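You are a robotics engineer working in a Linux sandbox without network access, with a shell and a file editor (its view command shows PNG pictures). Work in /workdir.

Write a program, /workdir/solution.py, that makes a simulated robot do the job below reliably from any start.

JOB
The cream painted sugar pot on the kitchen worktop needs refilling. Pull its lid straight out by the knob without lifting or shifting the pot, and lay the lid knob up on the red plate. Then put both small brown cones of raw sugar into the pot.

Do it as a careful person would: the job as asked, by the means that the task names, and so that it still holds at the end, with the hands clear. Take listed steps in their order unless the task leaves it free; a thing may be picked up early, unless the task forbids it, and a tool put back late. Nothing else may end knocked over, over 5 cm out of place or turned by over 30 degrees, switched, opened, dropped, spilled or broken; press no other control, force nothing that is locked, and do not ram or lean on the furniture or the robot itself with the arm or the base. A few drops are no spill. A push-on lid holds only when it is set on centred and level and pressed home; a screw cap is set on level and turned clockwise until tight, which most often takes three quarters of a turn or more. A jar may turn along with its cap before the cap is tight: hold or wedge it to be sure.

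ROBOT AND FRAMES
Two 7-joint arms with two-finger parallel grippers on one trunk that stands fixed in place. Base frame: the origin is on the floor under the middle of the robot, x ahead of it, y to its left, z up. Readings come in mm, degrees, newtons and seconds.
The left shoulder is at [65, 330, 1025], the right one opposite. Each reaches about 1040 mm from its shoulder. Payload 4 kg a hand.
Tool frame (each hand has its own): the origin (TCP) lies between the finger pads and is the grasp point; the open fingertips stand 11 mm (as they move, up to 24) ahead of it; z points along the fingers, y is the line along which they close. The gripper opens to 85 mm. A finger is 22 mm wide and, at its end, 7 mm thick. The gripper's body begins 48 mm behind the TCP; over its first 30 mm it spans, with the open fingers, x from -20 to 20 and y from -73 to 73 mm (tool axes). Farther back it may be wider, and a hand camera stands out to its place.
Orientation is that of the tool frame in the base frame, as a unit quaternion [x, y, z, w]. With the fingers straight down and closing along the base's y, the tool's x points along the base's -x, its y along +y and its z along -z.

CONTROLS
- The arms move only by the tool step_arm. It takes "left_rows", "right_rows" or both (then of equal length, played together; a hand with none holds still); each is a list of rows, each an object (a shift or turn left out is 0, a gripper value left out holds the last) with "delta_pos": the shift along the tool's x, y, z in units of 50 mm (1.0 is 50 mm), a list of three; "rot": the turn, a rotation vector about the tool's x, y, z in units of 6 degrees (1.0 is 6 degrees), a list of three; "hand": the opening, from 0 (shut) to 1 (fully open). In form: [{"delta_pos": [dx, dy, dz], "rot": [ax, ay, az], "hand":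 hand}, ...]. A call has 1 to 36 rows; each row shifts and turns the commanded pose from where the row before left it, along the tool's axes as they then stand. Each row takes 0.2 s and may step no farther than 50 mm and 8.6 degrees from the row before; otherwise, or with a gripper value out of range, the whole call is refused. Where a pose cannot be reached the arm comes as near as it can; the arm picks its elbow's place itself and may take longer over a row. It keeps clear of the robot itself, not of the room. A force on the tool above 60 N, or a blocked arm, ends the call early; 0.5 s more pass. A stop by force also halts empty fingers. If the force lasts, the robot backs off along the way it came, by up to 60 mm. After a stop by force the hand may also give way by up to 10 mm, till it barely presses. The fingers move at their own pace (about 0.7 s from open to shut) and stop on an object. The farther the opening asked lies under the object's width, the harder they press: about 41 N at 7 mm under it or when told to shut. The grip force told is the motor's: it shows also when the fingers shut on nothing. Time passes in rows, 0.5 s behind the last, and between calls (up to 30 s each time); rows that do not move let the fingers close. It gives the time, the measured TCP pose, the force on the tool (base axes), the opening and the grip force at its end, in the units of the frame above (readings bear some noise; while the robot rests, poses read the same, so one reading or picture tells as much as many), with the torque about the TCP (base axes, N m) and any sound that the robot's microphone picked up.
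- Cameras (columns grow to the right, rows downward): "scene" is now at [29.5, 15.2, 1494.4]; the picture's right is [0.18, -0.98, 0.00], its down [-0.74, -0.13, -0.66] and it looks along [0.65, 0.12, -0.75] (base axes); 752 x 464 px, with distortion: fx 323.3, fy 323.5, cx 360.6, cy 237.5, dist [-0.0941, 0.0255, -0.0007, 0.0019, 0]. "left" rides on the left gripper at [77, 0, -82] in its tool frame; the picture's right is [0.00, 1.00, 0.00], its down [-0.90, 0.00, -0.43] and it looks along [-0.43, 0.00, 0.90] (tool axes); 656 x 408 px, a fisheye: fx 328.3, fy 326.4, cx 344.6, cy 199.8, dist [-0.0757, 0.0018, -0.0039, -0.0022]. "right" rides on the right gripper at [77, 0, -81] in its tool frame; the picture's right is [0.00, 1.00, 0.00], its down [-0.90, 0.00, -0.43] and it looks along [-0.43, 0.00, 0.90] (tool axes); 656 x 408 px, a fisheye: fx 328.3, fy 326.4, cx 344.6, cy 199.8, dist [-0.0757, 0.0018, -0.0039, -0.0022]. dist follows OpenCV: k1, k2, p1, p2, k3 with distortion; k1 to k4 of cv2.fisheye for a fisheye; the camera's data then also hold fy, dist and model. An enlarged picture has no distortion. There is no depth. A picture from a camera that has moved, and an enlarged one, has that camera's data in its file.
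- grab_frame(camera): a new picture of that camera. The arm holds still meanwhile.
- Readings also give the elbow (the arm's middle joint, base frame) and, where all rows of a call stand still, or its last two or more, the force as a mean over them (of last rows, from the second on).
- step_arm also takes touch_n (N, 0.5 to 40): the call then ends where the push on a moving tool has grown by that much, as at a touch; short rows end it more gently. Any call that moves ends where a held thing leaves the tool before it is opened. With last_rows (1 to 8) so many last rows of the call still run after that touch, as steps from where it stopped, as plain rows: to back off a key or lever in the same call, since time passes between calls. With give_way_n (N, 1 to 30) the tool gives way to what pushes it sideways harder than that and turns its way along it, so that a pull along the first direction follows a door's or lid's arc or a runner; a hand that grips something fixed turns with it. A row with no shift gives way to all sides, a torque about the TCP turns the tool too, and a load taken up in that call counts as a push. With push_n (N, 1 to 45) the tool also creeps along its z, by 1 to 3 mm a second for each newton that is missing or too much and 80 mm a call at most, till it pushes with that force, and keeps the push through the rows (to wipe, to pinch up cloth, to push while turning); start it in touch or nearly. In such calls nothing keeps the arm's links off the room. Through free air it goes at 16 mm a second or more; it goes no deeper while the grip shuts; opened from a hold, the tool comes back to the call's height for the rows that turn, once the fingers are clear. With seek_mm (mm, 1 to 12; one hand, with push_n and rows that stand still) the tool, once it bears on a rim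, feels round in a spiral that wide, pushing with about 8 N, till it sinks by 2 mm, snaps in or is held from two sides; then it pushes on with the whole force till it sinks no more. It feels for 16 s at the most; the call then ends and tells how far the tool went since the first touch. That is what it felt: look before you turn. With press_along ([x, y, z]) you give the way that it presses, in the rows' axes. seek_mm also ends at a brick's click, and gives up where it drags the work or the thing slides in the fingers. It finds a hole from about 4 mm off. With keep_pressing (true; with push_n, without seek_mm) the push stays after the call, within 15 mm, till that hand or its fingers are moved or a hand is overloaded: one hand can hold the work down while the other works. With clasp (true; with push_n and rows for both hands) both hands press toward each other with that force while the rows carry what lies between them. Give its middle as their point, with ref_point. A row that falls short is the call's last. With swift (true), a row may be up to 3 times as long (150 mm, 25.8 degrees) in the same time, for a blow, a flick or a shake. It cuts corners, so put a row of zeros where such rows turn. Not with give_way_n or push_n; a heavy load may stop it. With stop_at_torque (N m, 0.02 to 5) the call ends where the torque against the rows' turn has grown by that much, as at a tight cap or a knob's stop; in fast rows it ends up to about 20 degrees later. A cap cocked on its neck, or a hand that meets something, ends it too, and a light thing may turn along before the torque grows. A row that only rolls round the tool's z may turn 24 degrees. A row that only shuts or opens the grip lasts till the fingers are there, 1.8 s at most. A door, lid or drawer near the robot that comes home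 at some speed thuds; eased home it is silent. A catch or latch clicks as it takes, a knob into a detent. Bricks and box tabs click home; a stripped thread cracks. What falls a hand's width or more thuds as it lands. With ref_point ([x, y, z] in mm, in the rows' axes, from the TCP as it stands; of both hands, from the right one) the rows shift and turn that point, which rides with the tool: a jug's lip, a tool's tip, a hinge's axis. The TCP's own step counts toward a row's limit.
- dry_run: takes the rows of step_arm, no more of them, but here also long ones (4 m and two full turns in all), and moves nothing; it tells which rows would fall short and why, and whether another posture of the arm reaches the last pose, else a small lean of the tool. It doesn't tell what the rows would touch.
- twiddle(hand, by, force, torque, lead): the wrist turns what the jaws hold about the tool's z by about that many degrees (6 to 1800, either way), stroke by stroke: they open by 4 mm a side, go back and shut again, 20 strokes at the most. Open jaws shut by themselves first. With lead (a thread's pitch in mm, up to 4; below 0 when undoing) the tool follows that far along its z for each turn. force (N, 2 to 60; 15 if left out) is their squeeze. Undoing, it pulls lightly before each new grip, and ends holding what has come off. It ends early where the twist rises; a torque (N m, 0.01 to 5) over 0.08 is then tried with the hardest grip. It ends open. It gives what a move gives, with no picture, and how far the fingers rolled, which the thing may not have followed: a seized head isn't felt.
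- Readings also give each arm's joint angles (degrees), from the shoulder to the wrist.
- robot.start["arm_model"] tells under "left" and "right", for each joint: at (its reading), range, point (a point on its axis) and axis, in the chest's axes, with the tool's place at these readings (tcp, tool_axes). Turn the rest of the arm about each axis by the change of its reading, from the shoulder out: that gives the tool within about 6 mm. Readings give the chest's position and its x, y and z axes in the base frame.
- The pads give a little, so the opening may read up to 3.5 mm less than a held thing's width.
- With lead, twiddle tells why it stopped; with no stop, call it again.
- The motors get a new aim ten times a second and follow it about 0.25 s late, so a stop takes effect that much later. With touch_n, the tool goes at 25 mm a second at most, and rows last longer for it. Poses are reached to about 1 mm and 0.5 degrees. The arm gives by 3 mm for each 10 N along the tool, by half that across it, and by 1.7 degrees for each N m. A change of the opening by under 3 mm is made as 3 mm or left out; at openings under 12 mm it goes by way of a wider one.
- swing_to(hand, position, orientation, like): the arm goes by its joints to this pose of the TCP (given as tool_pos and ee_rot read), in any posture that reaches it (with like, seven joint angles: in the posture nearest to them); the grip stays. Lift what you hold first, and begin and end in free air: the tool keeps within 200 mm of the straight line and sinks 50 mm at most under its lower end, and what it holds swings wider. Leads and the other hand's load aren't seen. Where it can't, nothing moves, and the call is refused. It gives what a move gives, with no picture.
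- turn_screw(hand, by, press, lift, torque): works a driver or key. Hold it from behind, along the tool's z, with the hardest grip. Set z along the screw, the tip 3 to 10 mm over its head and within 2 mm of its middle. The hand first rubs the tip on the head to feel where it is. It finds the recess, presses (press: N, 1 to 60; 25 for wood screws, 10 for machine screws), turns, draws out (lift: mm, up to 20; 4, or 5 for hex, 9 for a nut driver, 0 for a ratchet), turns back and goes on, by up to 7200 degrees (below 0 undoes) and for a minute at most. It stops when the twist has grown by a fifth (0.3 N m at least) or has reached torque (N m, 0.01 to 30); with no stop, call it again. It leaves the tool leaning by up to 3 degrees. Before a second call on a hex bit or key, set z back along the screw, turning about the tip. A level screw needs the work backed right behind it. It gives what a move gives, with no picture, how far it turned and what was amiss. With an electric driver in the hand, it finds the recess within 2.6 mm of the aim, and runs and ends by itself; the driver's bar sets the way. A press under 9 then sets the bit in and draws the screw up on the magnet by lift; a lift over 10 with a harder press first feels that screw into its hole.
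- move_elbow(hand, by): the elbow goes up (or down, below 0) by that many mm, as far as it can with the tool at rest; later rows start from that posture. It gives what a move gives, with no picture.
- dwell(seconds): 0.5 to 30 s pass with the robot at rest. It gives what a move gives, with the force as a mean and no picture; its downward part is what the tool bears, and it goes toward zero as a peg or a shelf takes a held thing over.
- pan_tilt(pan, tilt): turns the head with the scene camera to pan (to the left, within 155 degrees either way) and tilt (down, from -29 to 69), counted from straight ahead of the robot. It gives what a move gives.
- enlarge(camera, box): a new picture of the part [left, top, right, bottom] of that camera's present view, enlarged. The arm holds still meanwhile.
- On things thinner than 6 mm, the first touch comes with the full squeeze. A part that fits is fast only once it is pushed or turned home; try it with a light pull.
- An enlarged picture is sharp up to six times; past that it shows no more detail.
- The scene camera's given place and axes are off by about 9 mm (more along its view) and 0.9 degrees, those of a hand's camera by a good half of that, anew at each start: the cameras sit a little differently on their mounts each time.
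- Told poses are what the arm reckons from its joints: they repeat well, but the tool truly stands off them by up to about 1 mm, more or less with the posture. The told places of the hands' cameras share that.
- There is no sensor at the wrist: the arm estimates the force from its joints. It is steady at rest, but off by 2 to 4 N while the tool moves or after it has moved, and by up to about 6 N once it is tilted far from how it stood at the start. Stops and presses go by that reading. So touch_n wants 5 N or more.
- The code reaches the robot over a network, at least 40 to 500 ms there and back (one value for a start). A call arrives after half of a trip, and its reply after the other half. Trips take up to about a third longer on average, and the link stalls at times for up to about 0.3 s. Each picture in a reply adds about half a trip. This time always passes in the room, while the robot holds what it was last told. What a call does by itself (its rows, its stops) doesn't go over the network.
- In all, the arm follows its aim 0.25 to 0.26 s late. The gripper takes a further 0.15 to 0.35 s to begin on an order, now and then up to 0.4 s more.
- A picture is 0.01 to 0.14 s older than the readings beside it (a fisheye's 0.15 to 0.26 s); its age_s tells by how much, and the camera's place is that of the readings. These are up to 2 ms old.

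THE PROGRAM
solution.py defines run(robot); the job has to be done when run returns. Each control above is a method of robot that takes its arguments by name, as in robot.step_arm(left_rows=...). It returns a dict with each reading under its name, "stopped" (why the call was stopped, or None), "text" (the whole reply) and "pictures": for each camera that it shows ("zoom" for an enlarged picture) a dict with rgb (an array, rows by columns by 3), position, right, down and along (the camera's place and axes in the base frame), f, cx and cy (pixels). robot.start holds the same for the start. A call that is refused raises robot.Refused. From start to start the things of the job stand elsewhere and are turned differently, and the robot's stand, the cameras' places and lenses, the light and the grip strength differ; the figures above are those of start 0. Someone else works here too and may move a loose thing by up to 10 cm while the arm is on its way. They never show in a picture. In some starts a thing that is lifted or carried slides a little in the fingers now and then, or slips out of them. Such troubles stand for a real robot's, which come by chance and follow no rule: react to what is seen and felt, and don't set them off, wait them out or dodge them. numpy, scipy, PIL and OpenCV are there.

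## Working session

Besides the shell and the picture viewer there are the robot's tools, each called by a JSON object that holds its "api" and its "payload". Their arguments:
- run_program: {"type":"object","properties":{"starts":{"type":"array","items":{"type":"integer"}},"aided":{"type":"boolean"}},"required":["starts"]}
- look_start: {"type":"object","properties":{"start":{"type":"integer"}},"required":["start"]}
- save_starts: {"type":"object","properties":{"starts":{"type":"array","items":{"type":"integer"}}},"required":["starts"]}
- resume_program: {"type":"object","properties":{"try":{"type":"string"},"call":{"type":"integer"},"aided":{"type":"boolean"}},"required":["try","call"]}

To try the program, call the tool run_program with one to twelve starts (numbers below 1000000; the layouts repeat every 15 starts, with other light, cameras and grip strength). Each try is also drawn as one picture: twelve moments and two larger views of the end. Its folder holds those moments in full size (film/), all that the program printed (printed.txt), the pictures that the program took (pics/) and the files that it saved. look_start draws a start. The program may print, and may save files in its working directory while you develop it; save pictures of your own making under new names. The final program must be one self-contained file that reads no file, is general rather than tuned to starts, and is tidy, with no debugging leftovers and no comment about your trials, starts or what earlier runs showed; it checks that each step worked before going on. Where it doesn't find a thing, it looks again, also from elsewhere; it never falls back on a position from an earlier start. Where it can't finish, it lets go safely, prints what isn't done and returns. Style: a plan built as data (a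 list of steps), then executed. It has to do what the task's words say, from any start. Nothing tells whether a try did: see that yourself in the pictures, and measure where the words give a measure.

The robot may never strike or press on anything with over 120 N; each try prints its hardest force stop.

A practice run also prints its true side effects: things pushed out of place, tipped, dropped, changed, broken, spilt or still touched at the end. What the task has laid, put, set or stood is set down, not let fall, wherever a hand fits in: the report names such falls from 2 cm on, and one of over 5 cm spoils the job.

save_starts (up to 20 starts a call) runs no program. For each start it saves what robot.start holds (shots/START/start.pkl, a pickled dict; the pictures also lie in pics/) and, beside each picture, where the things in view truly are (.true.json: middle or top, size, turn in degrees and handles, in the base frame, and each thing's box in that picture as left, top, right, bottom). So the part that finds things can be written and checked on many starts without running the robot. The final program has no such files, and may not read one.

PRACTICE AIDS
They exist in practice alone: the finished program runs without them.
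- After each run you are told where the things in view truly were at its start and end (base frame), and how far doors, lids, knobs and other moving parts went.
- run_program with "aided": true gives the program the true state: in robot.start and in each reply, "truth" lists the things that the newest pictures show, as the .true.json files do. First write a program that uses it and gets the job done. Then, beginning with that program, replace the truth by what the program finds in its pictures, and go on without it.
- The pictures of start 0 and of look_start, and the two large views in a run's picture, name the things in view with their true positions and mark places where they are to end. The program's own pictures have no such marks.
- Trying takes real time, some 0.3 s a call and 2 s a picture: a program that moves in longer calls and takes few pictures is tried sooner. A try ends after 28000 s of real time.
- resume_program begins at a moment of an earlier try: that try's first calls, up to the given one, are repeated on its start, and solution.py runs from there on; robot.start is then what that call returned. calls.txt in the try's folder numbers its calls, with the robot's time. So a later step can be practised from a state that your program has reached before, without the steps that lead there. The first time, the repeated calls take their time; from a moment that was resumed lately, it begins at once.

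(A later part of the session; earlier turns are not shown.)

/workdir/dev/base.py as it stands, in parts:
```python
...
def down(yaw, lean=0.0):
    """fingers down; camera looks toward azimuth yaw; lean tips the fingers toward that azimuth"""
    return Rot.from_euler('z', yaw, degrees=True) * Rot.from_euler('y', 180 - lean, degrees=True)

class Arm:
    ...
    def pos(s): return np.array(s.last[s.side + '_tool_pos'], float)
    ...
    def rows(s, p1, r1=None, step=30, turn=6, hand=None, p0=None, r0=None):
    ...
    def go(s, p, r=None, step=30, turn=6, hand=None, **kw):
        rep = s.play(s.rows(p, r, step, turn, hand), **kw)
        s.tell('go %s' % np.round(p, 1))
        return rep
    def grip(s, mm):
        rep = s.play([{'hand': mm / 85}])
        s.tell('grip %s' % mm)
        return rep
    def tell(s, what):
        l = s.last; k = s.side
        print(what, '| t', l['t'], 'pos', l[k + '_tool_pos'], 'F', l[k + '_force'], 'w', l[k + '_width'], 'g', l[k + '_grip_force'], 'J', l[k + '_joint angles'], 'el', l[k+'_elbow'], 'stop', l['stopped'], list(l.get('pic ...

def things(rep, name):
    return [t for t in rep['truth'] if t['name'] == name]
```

View /tmp/m0.png

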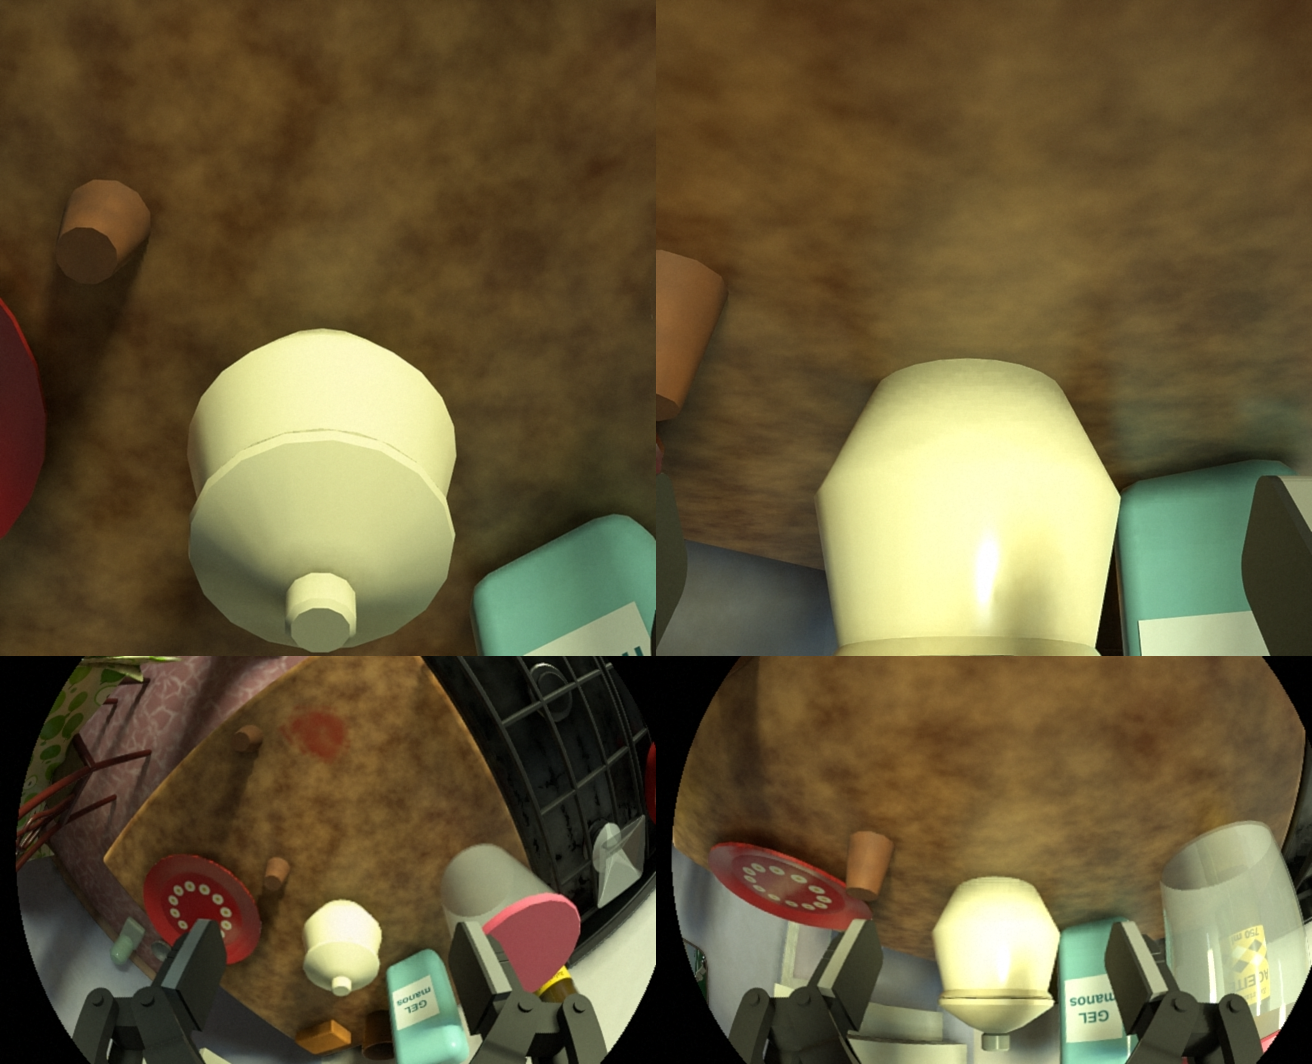

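```bash
cd /workdir/dev; cat > geo.py <<'EOF'
import numpy as np, cv2, json, pickle, math
from scipy.spatial.transform import Rotation as Rot
def load(path):
    d = json.load(open(path + '.json')); d = {k: (np.array(v) if isinstance(v, list) else v) for k, v in d.items()}
    d['rgb'] = cv2.imread(path + '.png')[:, :, ::-1].copy(); return d
def axes(p): return np.array([p['right'], p['down'], p['along']], float)
def K(p): return np.array([[p['f'], 0, p['cx']], [0, p.get('fy', p['f']), p['cy']], [0, 0, 1.]])
def project(p, X):
    X = np.asarray(X, float); c = (X - p['position']) @ axes(p).T
    x, y, z = c[..., 0], c[..., 1], c[..., 2]
    m = p.get('model')
    if m == 'fisheye':
        r = np.hypot(x, y) + 1e-9; t = np.arctan2(r, z); k = p['dist']
        td = t * (1 + k[0]*t**2 + k[1]*t**4 + k[2]*t**6 + k[3]*t**8); a, b = x / r * td, y / r * td
    else:
        a, b = x / z, y / z
        if m == 'radial':
            k1, k2, p1, p2, k3 = p['dist']; r2 = a*a + b*b; s = 1 + k1*r2 + k2*r2**2 + k3*r2**3
            a, b = a*s + 2*p1*a*b + p2*(r2 + 2*a*a), b*s + p1*(r2 + 2*b*b) + 2*p2*a*b
    return np.stack([p['f']*a + p['cx'], p.get('fy', p['f'])*b + p['cy']], -1)
def rays(p, uv):
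    uv = np.asarray(uv, float).reshape(-1, 1, 2); m = p.get('model')
    if m == 'fisheye': n = cv2.fisheye.undistortPoints(uv, K(p), np.array(p['dist'], float))
    else: n = cv2.undistortPointsIter(uv, K(p), np.array(p['dist'], float) if m == 'radial' else None, None, None, (3, 50, 1e-6))
    n = n.reshape(-1, 2); d = np.c_[n, np.ones(len(n))] @ axes(p); return d / np.linalg.norm(d, axis=1, keepdims=True)
def onz(p, uv, z):
    d = rays(p, uv); return p['position'] + d * ((z - p['position'][2]) / d[:, 2])[:, None]
def tri(obs):
    A = np.zeros((3, 3)); b = np.zeros(3)
    for p, uv in obs:
        d = rays(p, uv)[0]; M = np.eye(3) - np.outer(d, d); A += M; b += M @ p['position']
    return np.linalg.solve(A, b)
def topview(p, x0, x1, y0, y1, z=910, res=2):
    xs = np.arange(x1, x0, -res); ys = np.arange(y1, y0, -res)
    X = np.stack([*np.meshgrid(xs, ys, indexing='ij'), np.full((len(xs), len(ys)), z)], -1)
    uv = project(p, X).astype(np.float32)
    return cv2.remap(p['rgb'], uv[..., 0], uv[..., 1], cv2.INTER_LINEAR)
EOF
cat > e2.py <<'EOF'
def run(robot):
    a = Arm(robot, 'left'); b = Arm(robot, 'right')
    pot = np.array(things(robot.start, 'painted sugar pot')[0]['centre'])
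    robot.pan_tilt(pan=25, tilt=15)
    robot.grab_frame(camera='scene')
    # right camera looks at the room from the side
    b.go([520, 60, 1230], down(60, 65))
    robot.grab_frame(camera='right')
    robot.pan_tilt(pan=25, tilt=35)
    az = 30
    u = np.array([math.cos(math.radians(az)), math.sin(math.radians(az)), 0])
    a.go(np.r_[pot[:2], 1120] - 200 * u, down(az, 35))
    robot.grab_frame(camera='left')
    a.go(np.r_[pot[:2], 1070] - 25 * u, down(az, 35), hand=0.5)
    robot.grab_frame(camera='left')
    b.go([600, 170, 1080], down(60, 60))
    robot.grab_frame(camera='right')
    a.go(np.r_[pot[:2], 1047] - 8 * u, down(az, 35), step=5)
    robot.grab_frame(camera='left')
    def zoom():
        p = robot.grab_frame(camera='right')['pictures']['right']
        u, v = project(p, np.r_[pot[:2], 1030])
        r = robot.enlarge(camera='right', box=[int(u - 80), int(v - 80), int(u + 80), int(v + 80)])
        print('   ', [(t['name'], t['centre'], t['tilt']) for t in r.get('truth', []) if 'pot' in t['name']])
    zoom()
    a.grip(0)
    zoom()
    for i in range(8):
        a.go(a.pos() + [0, 0, 3], step=1.5)
        r = robot.dwell(seconds=0.5); print('   dwell', r['left_force'], r['text'][-200:].replace('\n', ' ') if i == 0 else '')
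        r = robot.grab_frame(camera='left'); print('   ', [(t['name'], t['centre'], t['tilt']) for t in r.get('truth', []) if 'pot' in t['name']])
    zoom()
EOF
cat base.py geo.py e2.py > ../solution.py
python3 -c "
from geo import *
p=load('../runs/002_start0/pics/002_left')
print(onz(p,[[105,862-656],[430,0],[520,850-656],[300,0]],910))
p=load('../shots/0/pics/000_left')
print(onz(p,[[418,128],[565,335],[228,295]],910))
p=load('../shots/0/pics/000_scene')
print(onz(p,[[213,298],[404,202],[302,110]],910))
"
```

```text
[[727.07923622  24.24082321 910.        ]
 [379.38745343 468.19364825 910.        ]
 [595.23511879 658.84556318 910.        ]
 [409.98190776 323.66183649 910.        ]]
[[330.44590894 406.78208122 910.        ]
 [774.69058734 840.5928458  910.        ]
 [592.43879871 136.55947132 910.        ]]
[[ 315.26221922  383.56820963  910.        ]
 [ 683.5704831    13.79187657  910.        ]
 [1136.13489222  439.51827341  910.        ]]
```

{"api": "run_program", "payload": {"starts": [0], "aided": true}}

```text
start 0: the program ran to its end; ended at 50 s after 44 calls; force stops 0; side effects: sugar pot lid is still touched; picture: runs/003_start0/film.png
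truly, at the start (base frame, mm): sugar pot lid middle [744.0, 433.0, 1022.0], turned 115.0 degrees; stall plate middle [773.0, 221.0, 918.0], turned -135.0 degrees; small cone of raw sugar middle [678.0, 337.0, 928.0], turned -68.0 degrees; painted sugar pot middle [744.0, 433.0, 956.0], turned 115.0 degrees; small cone of raw sugar middle [515.0, 285.0, 928.0], turned 165.0 degrees; back right burner knob middle [265.0, 463.0, 845.0], turned to -0.0 degrees (shut 0.0, open 160.0); front right burner knob middle [194.0, 534.0, 845.0], turned to 0.0 degrees (shut 0.0, open 160.0)
truly, at the end (base frame, mm): sugar pot lid middle [745.0, 433.0, 1042.0], turned 115.0 degrees; stall plate middle [773.0, 221.0, 918.0], turned -135.0 degrees; small cone of raw sugar middle [678.0, 337.0, 928.0], turned -68.0 degrees; painted sugar pot middle [744.0, 433.0, 956.0], turned 115.0 degrees; small cone of raw sugar middle [515.0, 285.0, 928.0], turned 165.0 degrees; hand gel bottle middle [815.0, 561.0, 1020.0], turned -45.0 degrees; hand gel pump middle [804.0, 549.0, 1172.0], slid to -0.0 (shut 0.0, open 14.0); tub lid middle [653.0, 610.0, 1066.0], turned -135.0 degrees; storage tub middle [653.0, 610.0, 985.0], turned -135.0 degrees; cup of ground coffee middle [971.0, 547.0, 950.0], turned -135.0 degrees; bottle of cooking oil middle [745.0, 745.0, 1055.0], turned -45.0 degrees; sponge middle [1040.0, 446.0, 926.0]
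truly, parts that move: back right burner knob turns from 0 (shut) to 160 (open) degrees: -0 at the start, -0 to -0 on the way, -0 at the end; front right burner knob turns from 0 (shut) to 160 (open) degrees: 0 at the start, 0 to 0 on the way, 0 at the end; hand gel pump slides from 0 (shut) to 14 (open) mm: -0 at the start, -0 to -0 on the way, -0 at the end
3, 0.1, 1024.9] chest axes: [[1.0, 0.0, 0.0001], [0.0, 1.0, 0.0], [-0.0001, 0.0, 1.0]] head pan, tilt: [24.9, 35.1]
    [('sugar pot lid', [745.0, 433.0, 1023.0], 0), ('painted sugar pot', [744.0, 433.0, 956.0], 0)]
go [ 737.2  429.5 1054.3] | t 28.4 pos [736.9, 429.4, 1051.9] F [-0.9, -0.3, -0.3] w 22.1 g 40.5 J [19.9, 34.1, 38.1, 74.3, -10.6, 44.4, 162.2] el [287.0, 254.9, 1371.1] stop None []
   dwell [-0.8, -0.3, -0.3] 
    [('sugar pot lid', [745.0, 433.0, 1024.0], 0), ('painted sugar pot', [744.0, 433.0, 956.0], 0)]
go [ 736.9  429.4 1054.9] | t 31.4 pos [736.9, 429.4, 1055.7] F [-1.0, -0.5, -1.1] w 22.1 g 41.0 J [19.8, 34.0, 38.1, 73.9, -10.5, 44.9, 162.2] el [286.1, 255.1, 1372.0] stop None []
   dwell [-1.0, -0.5, -1.1] 
    [('sugar pot lid', [745.0, 433.0, 1027.0], 0), ('painted sugar pot', [744.0, 433.0, 956.0], 0)]
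go [ 736.9  429.4 1058.7] | t 34.5 pos [736.7, 429.4, 1058.3] F [-1.3, -1.0, -1.7] w 22.1 g 40.9 J [19.8, 33.8, 38.1, 73.6, -10.4, 45.3, 162.2] el [286.0, 255.9, 1372.0] stop None []
   dwell [-1.3, -0.9, -1.7] 
    [('sugar pot lid', [745.0, 433.0, 1029.0], 0), ('painted sugar pot', [744.0, 433.0, 956.0], 0)]
go [ 736.7  429.4 1061.3] | t 37.6 pos [736.8, 429.6, 1061.5] F [-0.9, -1.4, -1.4] w 22.1 g 40.6 J [19.8, 33.7, 38.1, 73.2, -10.2, 45.8, 162.1] el [285.0, 255.9, 1373.0] stop None []
   dwell [-1.0, -1.4, -1.4] 
    [('sugar pot lid', [745.0, 433.0, 1033.0], 0), ('painted sugar pot', [744.0, 433.0, 956.0], 0)]
go [ 736.8  429.6 1064.5] | t 40.6 pos [737.0, 429.4, 1064.7] F [-1.1, -1.1, -1.4] w 22.1 g 40.8 J [19.7, 33.6, 38.1, 72.7, -10.1, 46.3, 162.1] el [284.0, 257.0, 1373.0] stop None []
   dwell [-1.2, -1.1, -1.4] 
    [('sugar pot lid', [745.0, 433.0, 1036.0], 0), ('painted sugar pot', [744.0, 433.0, 956.0], 0)]
go [ 737.   429.4 1067.7] | t 43.7 pos [737.1, 429.5, 1067.8] F [-1.2, -1.3, -1.4] w 22.1 g 40.6 J [19.6, 33.5, 38.1, 72.3, -10.0, 46.8, 162.1] el [284.0, 257.1, 1372.9] stop None []
   dwell [-1.2, -1.3, -1.3] 
    [('sugar pot lid', [745.0, 433.0, 1039.0], 0), ('painted sugar pot', [744.0, 433.0, 956.0], 0)]
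go [ 737.1  429.5 1070.8] | t 46.8 pos [737.0, 429.6, 1070.9] F [-1.8, -1.5, -1.2] w 22.1 g 40.5 J [19.6, 33.4, 38.0, 71.8, -10.0, 47.3, 162.0] el [283.1, 257.9, 1374.2] stop None []
   dwell [-1.7, -1.5, -1.3] 
    [('sugar pot lid', [745.0, 433.0, 1042.0], 0), ('painted sugar pot', [744.0, 433.0, 956.0], 0)]
    [('sugar pot lid', [745.0, 433.0, 1042.0], 0), ('painted sugar pot', [744.0, 433.0, 956.0], 0)]
```

```bash
cd /workdir/runs/003_start0; cut -c1-260 printed.txt | head -16; ls pics/*.png | tr '\n' ' '; cat > /workdir/dev/mont.py <<'EOF'
import sys, cv2, numpy as np
cols=int(sys.argv[1]); sc=float(sys.argv[2]); ims=[cv2.imread(n) for n in sys.argv[3:]]
for i,n in zip(ims,sys.argv[3:]): cv2.putText(i,'/'.join(n.split('/')[-3:]).replace('pics/','')[:-4],(3,14),0,0.5,(0,255,255),1)
ims=[cv2.resize(i,None,fx=sc,fy=sc,interpolation=cv2.INTER_AREA) for i in ims]
W=max(i.shape[1] for i in ims); rows=[]
for k in range(0,len(ims),cols):
    H=max(i.shape[0] for i in ims[k:k+cols]); r=np.zeros((H,W*cols,3),np.uint8)
    for j,i in enumerate(ims[k:k+cols]): r[:i.shape[0],j*W:j*W+i.shape[1]]=i
    rows.append(r)
cv2.imwrite('/tmp/m0.png',np.vstack(rows))
EOF
cd pics; python3 /workdir/dev/mont.py 2 1 $(ls *_scene.png | tail -1) $(ls *_right.png | sed -n 2p) $(ls *zoom.png | sed -n '2p;3p')
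```

```text
go [ 520   60 1230] | t 6.4 pos [519.7, 60.5, 1230.4] F [2.1, -1.2, 0.8] w 85.3 g 0.1 J [-33.5, 32.4, -92.0, 96.8, 37.0, 20.5, 175.1] el [237.1, -461.9, 1383.2] stop None []
go [ 570.8  333.  1120. ] | t 11.2 pos [570.7, 333.4, 1120.3] F [-1.3, -0.1, 1.1] w 85.3 g 0.0 J [71.1, 15.7, 74.9, 95.7, 2.5, 49.3, 148.0] el [108.0, 220.0, 1428.0] stop None []
go [ 722.3  420.5 1070. ] | t 14.0 pos [722.9, 420.3, 1070.3] F [-0.8, -1.0, 1.1] w 42.4 g 0.1 J [24.3, 32.7, 43.4, 74.9, -12.3, 47.0, 163.3] el [273.1, 241.1, 1377.0] stop None []
go [ 600  170 1080] | t 16.9 pos [600.5, 170.6, 1079.8] F [1.9, -1.1, 1.2] w 85.3 g 0.1 J [0.0, 44.5, -60.6, 87.6, 66.0, 13.1, 151.5] el [350.9, -337.7, 1329.0] stop None []
go [ 737.1  429.  1047. ] | t 19.4 pos [736.6, 428.8, 1046.3] F [-1.4, -0.8, 0.9] w 42.4 g 0.1 J [20.3, 34.5, 38.4, 74.8, -10.5, 43.9, 162.1] el [289.1, 253.1, 1368.9] stop None []
    [('sugar pot lid', [744.0, 433.0, 1022.0], 0), ('painted sugar pot', [744.0, 433.0, 956.0], 0)]
grip 0 | t 22.9 pos [736.9, 429.5, 1051.3] F [-1.4, -0.6, 5.0] w 22.1 g 41.2 J [20.1, 34.1, 38.2, 74.8, -10.7, 43.7, 162.3] el [287.1, 253.9, 1370.9] stop None []
    [('sugar pot lid', [745.0, 433.0, 1023.0], 0), ('painted sugar pot', [744.0, 433.0, 956.0], 0)]
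go [ 736.9  429.5 1054.3] | t 25.1 pos [737.2, 429.5, 1051.3] F [-1.6, -0.6, 3.3] w 22.1 g 41.2 J [20.1, 34.1, 38.2, 74.8, -10.6, 43.7, 162.2] el [287.1, 253.9, 1370.9] stop None []
   dwell [-1.5, -0.6, 3.0] 5, 87.6, 66.0, 13.0, 151.4] right_elbow: [351.1, -339.0, 1329.0] chest position: [-0.3, 0.1, 1024.9] chest axes: [[1.0, 0.0, 0.0001], [0.0, 1.0, 0.0], [-0.0001, 0.0, 1.0]] head pan, tilt: [24.9, 35.1]
    [('sugar pot lid', [745.0, 433.0, 1023.0], 0), ('painted sugar pot', [744.0, 433.0, 956.0], 0)]
go [ 737.2  429.5 1054.3] | t 28.4 pos [736.9, 429.4, 1051.9] F [-0.9, -0.3, -0.3] w 22.1 g 40.5 J [19.9, 34.1, 38.1, 74.3, -10.6, 44.4, 162.2] el [287.0, 254.9, 1371.1] stop None []
   dwell [-0.8, -0.3, -0.3] 
    [('sugar pot lid', [745.0, 433.0, 1024.0], 0), ('painted sugar pot', [744.0, 433.0, 956.0], 0)]
go [ 736.9  429.4 1054.9] | t 31.4 pos [736.9, 429.4, 1055.7] F [-1.0, -0.5, -1.1] w 22.1 g 41.0 J [19.8, 34.0, 38.1, 73.9, -10.5, 44.9, 162.2] el [286.1, 255.1, 1372.0] stop None []
   dwell [-1.0, -0.5, -1.1] 
pics/000_left.png pics/000_right.png pics/000_scene.png pics/002_scene.png pics/004_right.png pics/008_left.png pics/011_left.png pics/013_right.png pics/016_left.png pics/017_right.png pics/018_zoom.png pics/020_right.png pics/021_zoom.png pics/025_left.png pics/028_left.png pics/032_left.png pics/035_left.png pics/039_left.png pics/042_left.png pics/046_left.png pics/049_left.png pics/050_right.png pics/052_zoom.png 
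```

View /tmp/m0.png

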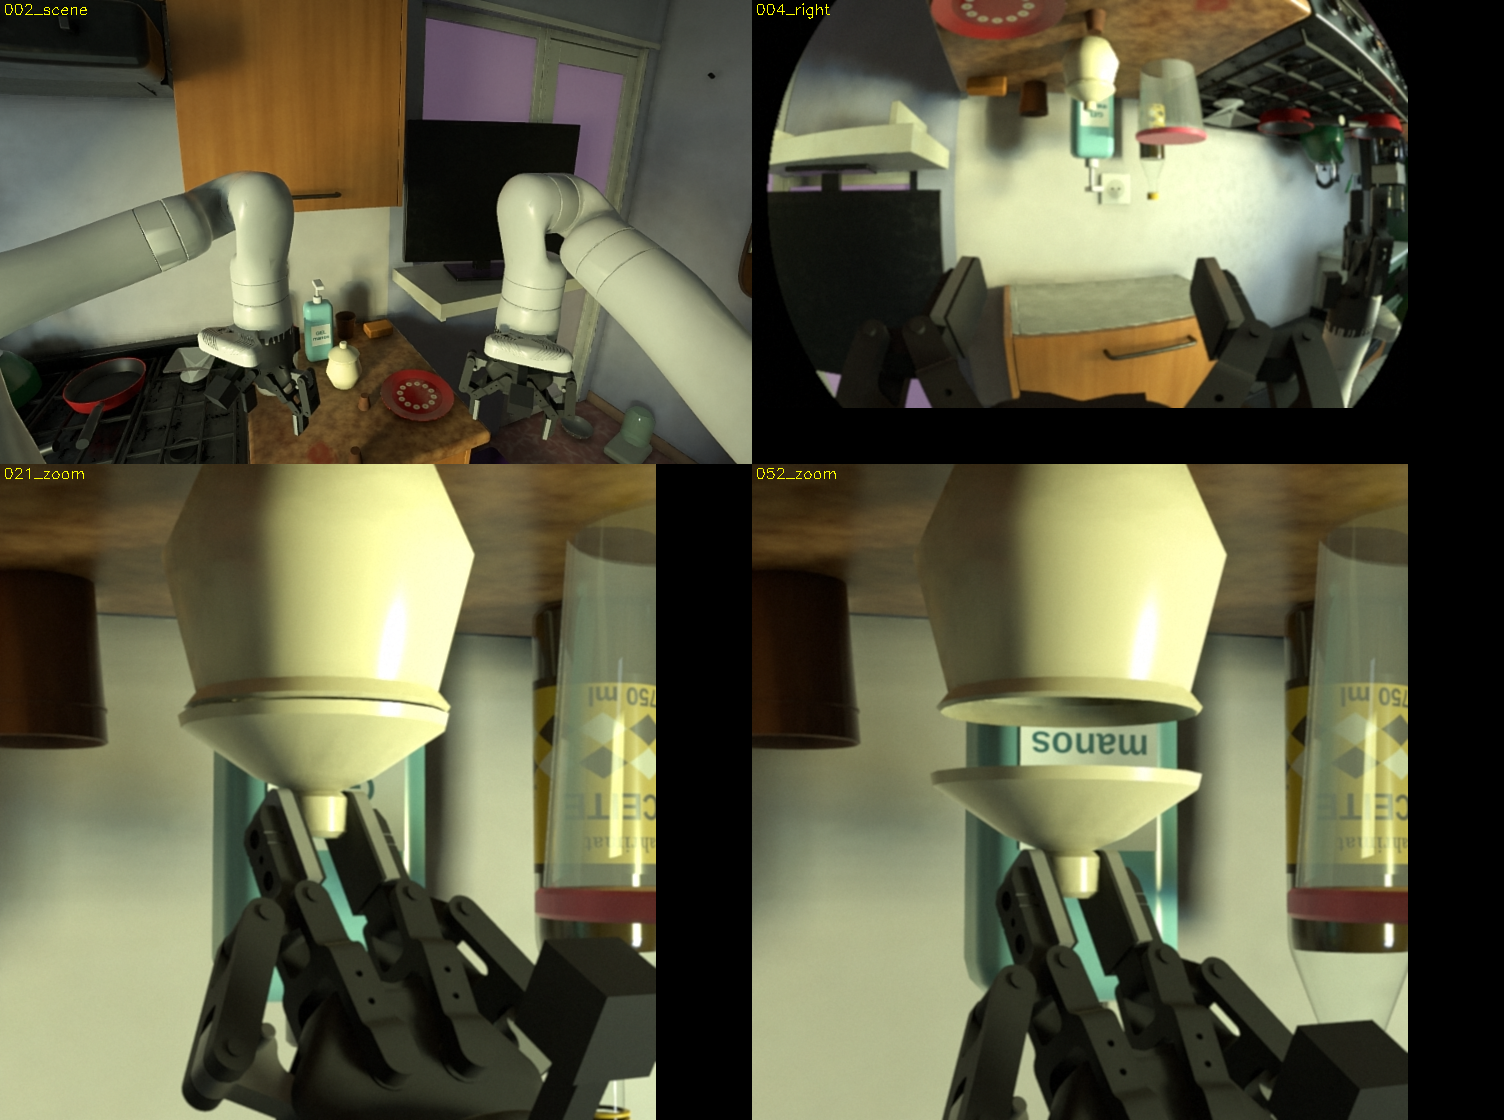

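```bash
cd /workdir/dev; cat > m1.py <<'EOF'
from geo import *
np.set_printoptions(precision=0,suppress=True)
R='../runs/003_start0/pics/'
s=load(R+'002_scene'); r=load(R+'004_right')
def room(X): X=np.asarray(X); return np.stack([(X[...,0]-X[...,1])/2**.5,(X[...,0]+X[...,1])/2**.5,X[...,2]],-1)
print('cab corner',room(tri([(s,(401,207)),(r,(262,337))])))
print('handle end',room(tri([(s,(340,195)),(r,(353,353))])))
print('shelf corner',room(tri([(s,(442,311)),(r,(160,137))])), room(tri([(s,(393,270)),(r,(197,168))])))
print('tv corner',room(tri([(s,(407,262)),(r,(189,190))])))
print('corners',room(np.array([[330,407,910],[727,24,910],[775,840,910],[1136,440,910]])))
for n,X in dict(pot=[744,433,0],tub=[653,610,0],gel=[815,561,0],cup=[971,547,0],oil=[745,745,0],sponge=[1040,446,0],plate=[773,221,0]).items(): print(n,room(X))
# profile
z=load(R+'052_zoom')
def prof(p,c,pts):
    c=np.array(c,float)
    n=np.r_[c-p['position'][:2],0]; n/=np.linalg.norm(n); t=np.array([n[1],-n[0],0])
    for uv in pts:
        d=rays(p,uv)[0]; X=p['position']+d*((np.r_[c,0]-p['position'])@n)/(d@n)
        print(uv, np.round((X-np.r_[c,0])@t,1), np.round(X[2],1))
np.set_printoptions(precision=1)
prof(z,(744,433),[(474,90),(164,92),(438,228),(450,246),(187,246),(449,312),(449,320),(180,315),(347,392),(347,422),(342,432),(312,433),(222,246),(412,246)])
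z=load('../runs/002_start0/pics/013_zoom')
prof(z,(744,433),[(464,495),(161,495),(400,380),(224,380),(443,645),(182,645)])
z=load('../runs/002_start0/pics/006_zoom')
print(onz(z,[[291,629],[350,629],[321,608]],1042)); print(onz(z,[[286,612],[356,612]],1038))
print(onz(z,[[57,255],[117,255],[88,227],[88,283]],946)); print(onz(z,[[150,218],[105,180],[62,218]],910))
import json
for st in range(15):
    T={}
    for c in ['scene','left','right']:
        for t in json.load(open(f'../shots/{st}/pics/000_{c}.true.json'))['things']: T[(t['name'],tuple(t['centre']))]=t
    ref=[t for t in T.values() if t['name']=='back right burner knob']
    if not ref: print(st,'no ref'); continue
    ax=np.array(ref[0]['axis'][:2]); ax/=np.linalg.norm(ax); ex=np.array([ax[1],-ax[0]]); o=np.array(ref[0]['centre'][:2])
    f=lambda X: np.round([(np.array(X[:2])-o)@ex-140,(np.array(X[:2])-o)@ax+515]).astype(int).tolist()
    print(st,'robot',f([0,0]),[(k[0].split()[-1] if 'cone' not in k[0] else 'cone',f(k[1])) for k in sorted(T) if 'knob' not in k[0] and 'lid' not in k[0]])
EOF
python3 m1.py
```

```text
cab corner [ 362.  776. 1412.]
handle end [ 210.  780. 1453.]
shelf corner [ 505.  765. 1106.] [ 504. 1085. 1121.]
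tv corner [ 507.  993. 1179.]
corners [[ -54.  521.  910.]
 [ 497.  531.  910.]
 [ -46. 1142.  910.]
 [ 492. 1114.  910.]]
pot [220. 832.   0.]
tub [ 30. 893.   0.]
gel [180. 973.   0.]
cup [ 300. 1073.    0.]
oil [   0. 1054.    0.]
sponge [ 420. 1051.    0.]
plate [390. 703.   0.]
(474, 90) -47.6 951.9
(164, 92) 53.9 952.3
(438, 228) -35.6 997.4
(450, 246) -39.4 1003.3
(187, 246) 45.9 1003.2
(449, 312) -38.9 1024.7
(449, 320) -38.9 1027.3
(180, 315) 48.0 1025.7
(347, 392) -6.0 1050.5
(347, 422) -6.0 1060.1
(342, 432) -4.4 1063.3
(312, 433) 5.2 1063.6
(222, 246) 34.5 1003.2
(412, 246) -27.1 1003.2
(464, 495) -50.2 946.4
(161, 495) 55.9 946.5
(400, 380) -30.0 902.1
(224, 380) 36.8 902.3
(443, 645) -39.0 994.7
(182, 645) 44.0 994.7
[[ 749.7  420.9 1042. ]
 [ 746.6  438.5 1042. ]
 [ 739.9  428.4 1042. ]]
[[ 747.   418.8 1038. ]
 [ 743.3  439.9 1038. ]]
[[682.  322.8 946. ]
 [678.3 343.9 946. ]
 [669.5 333.1 946. ]
 [691.  334.4 946. ]]
[[676.2 349.4 910. ]
 [663.8 331.1 910. ]
 [682.1 315.6 910. ]]
0 robot [0, 0] [('pot', [220, 832]), ('cone', [163, 566]), ('cone', [241, 718]), ('plate', [390, 703])]
1 no ref
2 no ref
3 robot [0, 0] [('pump', [180, 914]), ('pot', [225, 819]), ('cone', [39, 639]), ('cone', [200, 609]), ('plate', [429, 667]), ('tub', [30, 850])]
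4 robot [0, -49] [('pot', [270, 767]), ('cone', [115, 624]), ('cone', [218, 601]), ('plate', [390, 637])]
5 robot [0, 0] [('pot', [216, 789]), ('cone', [-28, 577]), ('cone', [183, 568]), ('plate', [419, 683]), ('tub', [30, 894])]
6 robot [-50, -50] [('pot', [270, 784]), ('cone', [75, 622]), ('cone', [185, 729]), ('plate', [390, 654])]
7 robot [0, -49] [('pot', [217, 796]), ('cone', [117, 631]), ('cone', [109, 685]), ('plate', [390, 647]), ('tub', [30, 837])]
8 robot [0, 0] [('pot', [270, 789]), ('cone', [194, 562]), ('cone', [50, 722]), ('plate', [390, 659]), ('tub', [30, 849])]
9 robot [0, 0] [('pot', [233, 872]), ('cone', [88, 763]), ('cone', [238, 741]), ('plate', [398, 656]), ('tub', [30, 900])]
10 robot [-50, -50] [('pot', [286, 852]), ('cone', [15, 615]), ('cone', [170, 671]), ('plate', [361, 653]), ('tub', [1, 870])]
11 robot [0, -49] [('pot', [218, 798]), ('cone', [59, 756]), ('cone', [172, 698]), ('plate', [382, 680])]
12 robot [0, -49] [('pot', [270, 777]), ('cone', [168, 562]), ('cone', [95, 680]), ('plate', [380, 610]), ('tub', [30, 837])]
13 robot [0, -49] [('pot', [227, 857]), ('cone', [26, 601]), ('cone', [99, 644]), ('plate', [390, 697])]
14 robot [0, 0] [('pot', [269, 766]), ('cone', [228, 611]), ('cone', [164, 705]), ('plate', [390, 636]), ('tub', [30, 826])]
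```

```bash
cd /workdir/dev; cat > e3.py <<'EOF'
def up(az, lean):
    return down(az, lean) * Rot.from_euler('z', 180, degrees=True)
def run(robot):
    a = Arm(robot, 'left'); b = Arm(robot, 'right')
    pot = np.array(things(robot.start, 'painted sugar pot')[0]['centre'])
    plate = np.array(things(robot.start, 'stall plate')[0]['centre'])
    cones = [np.array(t['centre']) for t in things(robot.start, 'small cone of raw sugar')]
    def snap(X=None, cam='left', h=80):
        r = robot.grab_frame(camera=cam); p = r['pictures'][cam]
        if X is not None:
            u, v = project(p, X)
            r = robot.enlarge(camera=cam, box=[int(max(0, u - h)), int(max(0, v - h)), int(min(656, u + h)), int(min(408, v + h))])
        print('   ', [(t['name'][-8:], t['centre'], t.get('tilt')) for t in r.get('truth', []) if 'sugar' in t['name']])
    b.go([450, -150, 1200], down(0, 0))
    az = 15; u = np.array([math.cos(math.radians(az)), math.sin(math.radians(az)), 0])
    r = robot.swing_to(hand='left', position=[480, 350, 1180], orientation=up(az, 35).as_quat().tolist(), like=[-10, 10, 0, 100, 0, 50, 0])
    a.last = r; a.tell('swing'); print(r['text'][-300:])
    snap()
    L = 30
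    a.go(np.r_[pot[:2], 1090] - 60 * u, up(az, L), hand=0.55); snap(np.r_[pot[:2], 1020])
    z = up(az, L).apply([0, 0, 1])
    a.go(np.r_[pot[:2], 1033] - z * 21, step=10); snap()
    a.grip(0); snap()
    a.go(a.pos() + [0, 0, 30], step=8); snap()
    off = a.pos() - np.r_[pot[:2], 1032]
    a.go(np.r_[plate[:2], 1032] + off); snap()
    a.go(np.r_[plate[:2], 930] + off, step=15); snap()
    r = a.go(np.r_[plate[:2], 905] + off, step=2, touch_n=5); print(r['text'][:200]); snap()
    a.grip(45); a.go(a.pos() + [0, 0, 30], step=10); snap()
    a.go(np.r_[plate[:2], 1085]); snap(np.r_[plate[:2], 930], h=110)
    a.go(np.r_[pot[:2], 1085] - 60 * u); snap(np.r_[pot[:2], 980], h=110)
    a.go(np.r_[pot[:2], 1075] - 0 * u); snap(np.r_[pot[:2], 960], h=110)
    L = 22
    z = up(az, L).apply([0, 0, 1])
    for k, c in enumerate(cones):
        a.go(np.r_[c[:2], 1060] - 30 * u, up(az, L), hand=0.6); snap(c, h=60)
        a.go(np.r_[c[:2], 932] - z * 23, step=15); snap()
        a.grip(10); snap()
        a.go(a.pos() + [0, 0, 105], step=15); snap()
        off = a.pos() - np.r_[c[:2], 1015]
        if k == 0:
            b.go(a.pos() + [-60, -170, 30], up(70, 70))
            snap(a.pos(), 'right', 110)
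            b.go([450, -150, 1200], up(0, 0))
        a.go(np.r_[pot[:2], 1015] + off); snap()
        a.go(np.r_[pot[:2], 975] + off, step=10); snap()
        r = a.go(np.r_[pot[:2] + 16 * u[:2], 925] + off, step=2, touch_n=5); print(r['text'][:200]); snap()
        a.grip(a.last['left_width'] + 5); snap()
        a.go(np.r_[pot[:2], 975] + off, step=10)
        a.go(np.r_[pot[:2], 1015] + off, step=10)
        a.go(np.r_[pot[:2], 1065] - 30 * u, hand=1); snap(np.r_[pot[:2], 960], h=110)
    a.go(np.r_[pot[:2], 1100] - 200 * u)
EOF
cat base.py geo.py e3.py > ../solution.py
```

```text
(no output)
```

{"api": "run_program", "payload": {"starts": [0], "aided": true}}

```text
start 0: the program ran to its end; ended at 117 s after 79 calls; force stops 0; side effects: none; picture: runs/004_start0/film.png
truly, at the start (base frame, mm): sugar pot lid middle [744.0, 433.0, 1022.0], turned 115.0 degrees; stall plate middle [773.0, 221.0, 918.0], turned -135.0 degrees; small cone of raw sugar middle [678.0, 337.0, 928.0], turned -68.0 degrees; painted sugar pot middle [744.0, 433.0, 956.0], turned 115.0 degrees; small cone of raw sugar middle [515.0, 285.0, 928.0], turned 165.0 degrees; back right burner knob middle [265.0, 463.0, 845.0], turned to -0.0 degrees (shut 0.0, open 160.0); front right burner knob middle [194.0, 534.0, 845.0], turned to 0.0 degrees (shut 0.0, open 160.0)
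truly, at the end (base frame, mm): sugar pot lid middle [773.0, 220.0, 936.0], turned 115.0 degrees; stall plate middle [773.0, 221.0, 918.0], turned -135.0 degrees; small cone of raw sugar middle [751.0, 432.0, 932.0], turned -70.0 degrees; painted sugar pot middle [744.0, 433.0, 956.0], turned 115.0 degrees; small cone of raw sugar middle [753.0, 435.0, 968.0], turned 165.0 degrees; tub lid middle [653.0, 610.0, 1066.0], turned -135.0 degrees; storage tub middle [653.0, 610.0, 985.0], turned -135.0 degrees; hand gel pump middle [804.0, 549.0, 1172.0], slid to -0.0 (shut 0.0, open 14.0); hand gel bottle middle [815.0, 561.0, 1020.0], turned -45.0 degrees; back right burner knob middle [265.0, 463.0, 845.0], turned to -0.0 degrees (shut 0.0, open 160.0); bottle of cooking oil middle [745.0, 745.0, 1055.0], turned -45.0 degrees
truly, parts that move: back right burner knob turns from 0 (shut) to 160 (open) degrees: -0 at the start, -0 to -0 on the way, -0 at the end; front right burner knob turns from 0 (shut) to 160 (open) degrees: 0 at the start, 0 to 0 on the way, 0 at the end; hand gel pump slides from 0 (shut) to 14 (open) mm: -0 at the start, -0 to -0 on the way, -0 at the end
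, 10.8, 66.6, -12.5] el [311.9, 388.0, 1357.0] stop None []
    [(' pot lid', [773.0, 220.0, 936.0], 0), ('aw sugar', [751.0, 432.0, 932.0], 0), ('ugar pot', [744.0, 433.0, 956.0], 0), ('aw sugar', [745.0, 432.0, 1031.0], 0)]
go [ 736.2  431.3 1019. ] | t 102.0 pos [735.3, 430.9, 1019.7] F [-1.1, -0.5, 0.9] w 25.5 g 41.2 J [-12.0, 38.5, -9.7, 60.9, 11.1, 59.9, -13.4] el [314.1, 388.9, 1354.8] stop None []
    [(' pot lid', [773.0, 220.0, 936.0], 0), ('aw sugar', [751.0, 432.0, 932.0], 0), ('ugar pot', [744.0, 433.0, 956.0], 0), ('aw sugar', [744.0, 433.0, 993.0], 0)]
go [751.7 435.4 969. ] | t 106.7 pos [744.2, 432.8, 994.7] F [-1.8, -0.6, 0.8] w 25.5 g 40.7 J [-11.8, 40.5, -9.3, 61.7, 11.3, 57.0, -13.6] el [325.9, 390.9, 1345.0] stop stopped in row 17 (left hand): the force on the tool changed by as much as was asked; the commanded pose now lies on the row's line, as far along as the tool got []
t: 106.7
left_tool_pos: [744.2, 432.8, 994.7]
left_ee_rot: [0.974, 0.128, 0.188, -0.025]
left_force: [-1.8, -0.6, 0.8]
left_wrist_torque: [-0.04, -0.23, 0.1]
left_width: 25.5
left_grip_force: 40.7
lef
    [(' pot lid', [773.0, 220.0, 936.0], 0), ('aw sugar', [751.0, 432.0, 932.0], 0), ('ugar pot', [744.0, 433.0, 956.0], 0), ('aw sugar', [753.0, 435.0, 968.0], 0)]
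grip 30.5 | t 108.6 pos [744.3, 432.9, 994.8] F [-1.7, -0.5, 0.6] w 30.4 g 0.0 J [-11.8, 40.5, -9.3, 61.6, 11.3, 57.1, -13.6] el [325.9, 390.9, 1345.0] stop None []
    [(' pot lid', [773.0, 220.0, 936.0], 0), ('aw sugar', [751.0, 432.0, 932.0], 0), ('ugar pot', [744.0, 433.0, 956.0], 0), ('aw sugar', [753.0, 435.0, 968.0], 0)]
go [ 736.2  431.3 1019. ] | t 110.7 pos [735.9, 431.2, 1018.3] F [-1.1, -1.0, -0.4] w 30.4 g 0.0 J [-11.9, 38.6, -9.5, 60.9, 10.9, 59.7, -13.2] el [315.1, 388.9, 1353.9] stop None []
go [ 736.2  431.3 1059. ] | t 112.6 pos [736.2, 431.8, 1058.6] F [-1.6, -0.5, -0.6] w 30.4 g 0.1 J [-11.6, 37.9, -9.5, 54.6, 10.3, 66.5, -12.1] el [310.9, 387.0, 1356.8] stop None []
go [ 715.   425.2 1065. ] | t 114.1 pos [715.0, 425.1, 1065.1] F [-1.3, -0.4, 0.9] w 85.3 g 0.2 J [-11.7, 34.4, -9.6, 59.7, 10.2, 65.0, -12.8] el [291.1, 383.1, 1373.0] stop None []
    [(' pot lid', [773.0, 220.0, 936.0], 0), ('aw sugar', [751.0, 432.0, 932.0], 0), ('ugar pot', [744.0, 433.0, 956.0], 0), ('aw sugar', [753.0, 435.0, 968.0], 0)]
go [ 550.8  381.2 1100. ] | t 117.2 pos [550.2, 380.9, 1099.7] F [-0.2, 0.7, 0.9] w 85.3 g 0.0 J [-12.3, 10.0, -10.8, 89.8, 7.8, 59.2, -15.9] el [129.1, 351.0, 1439.0] stop None []
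```

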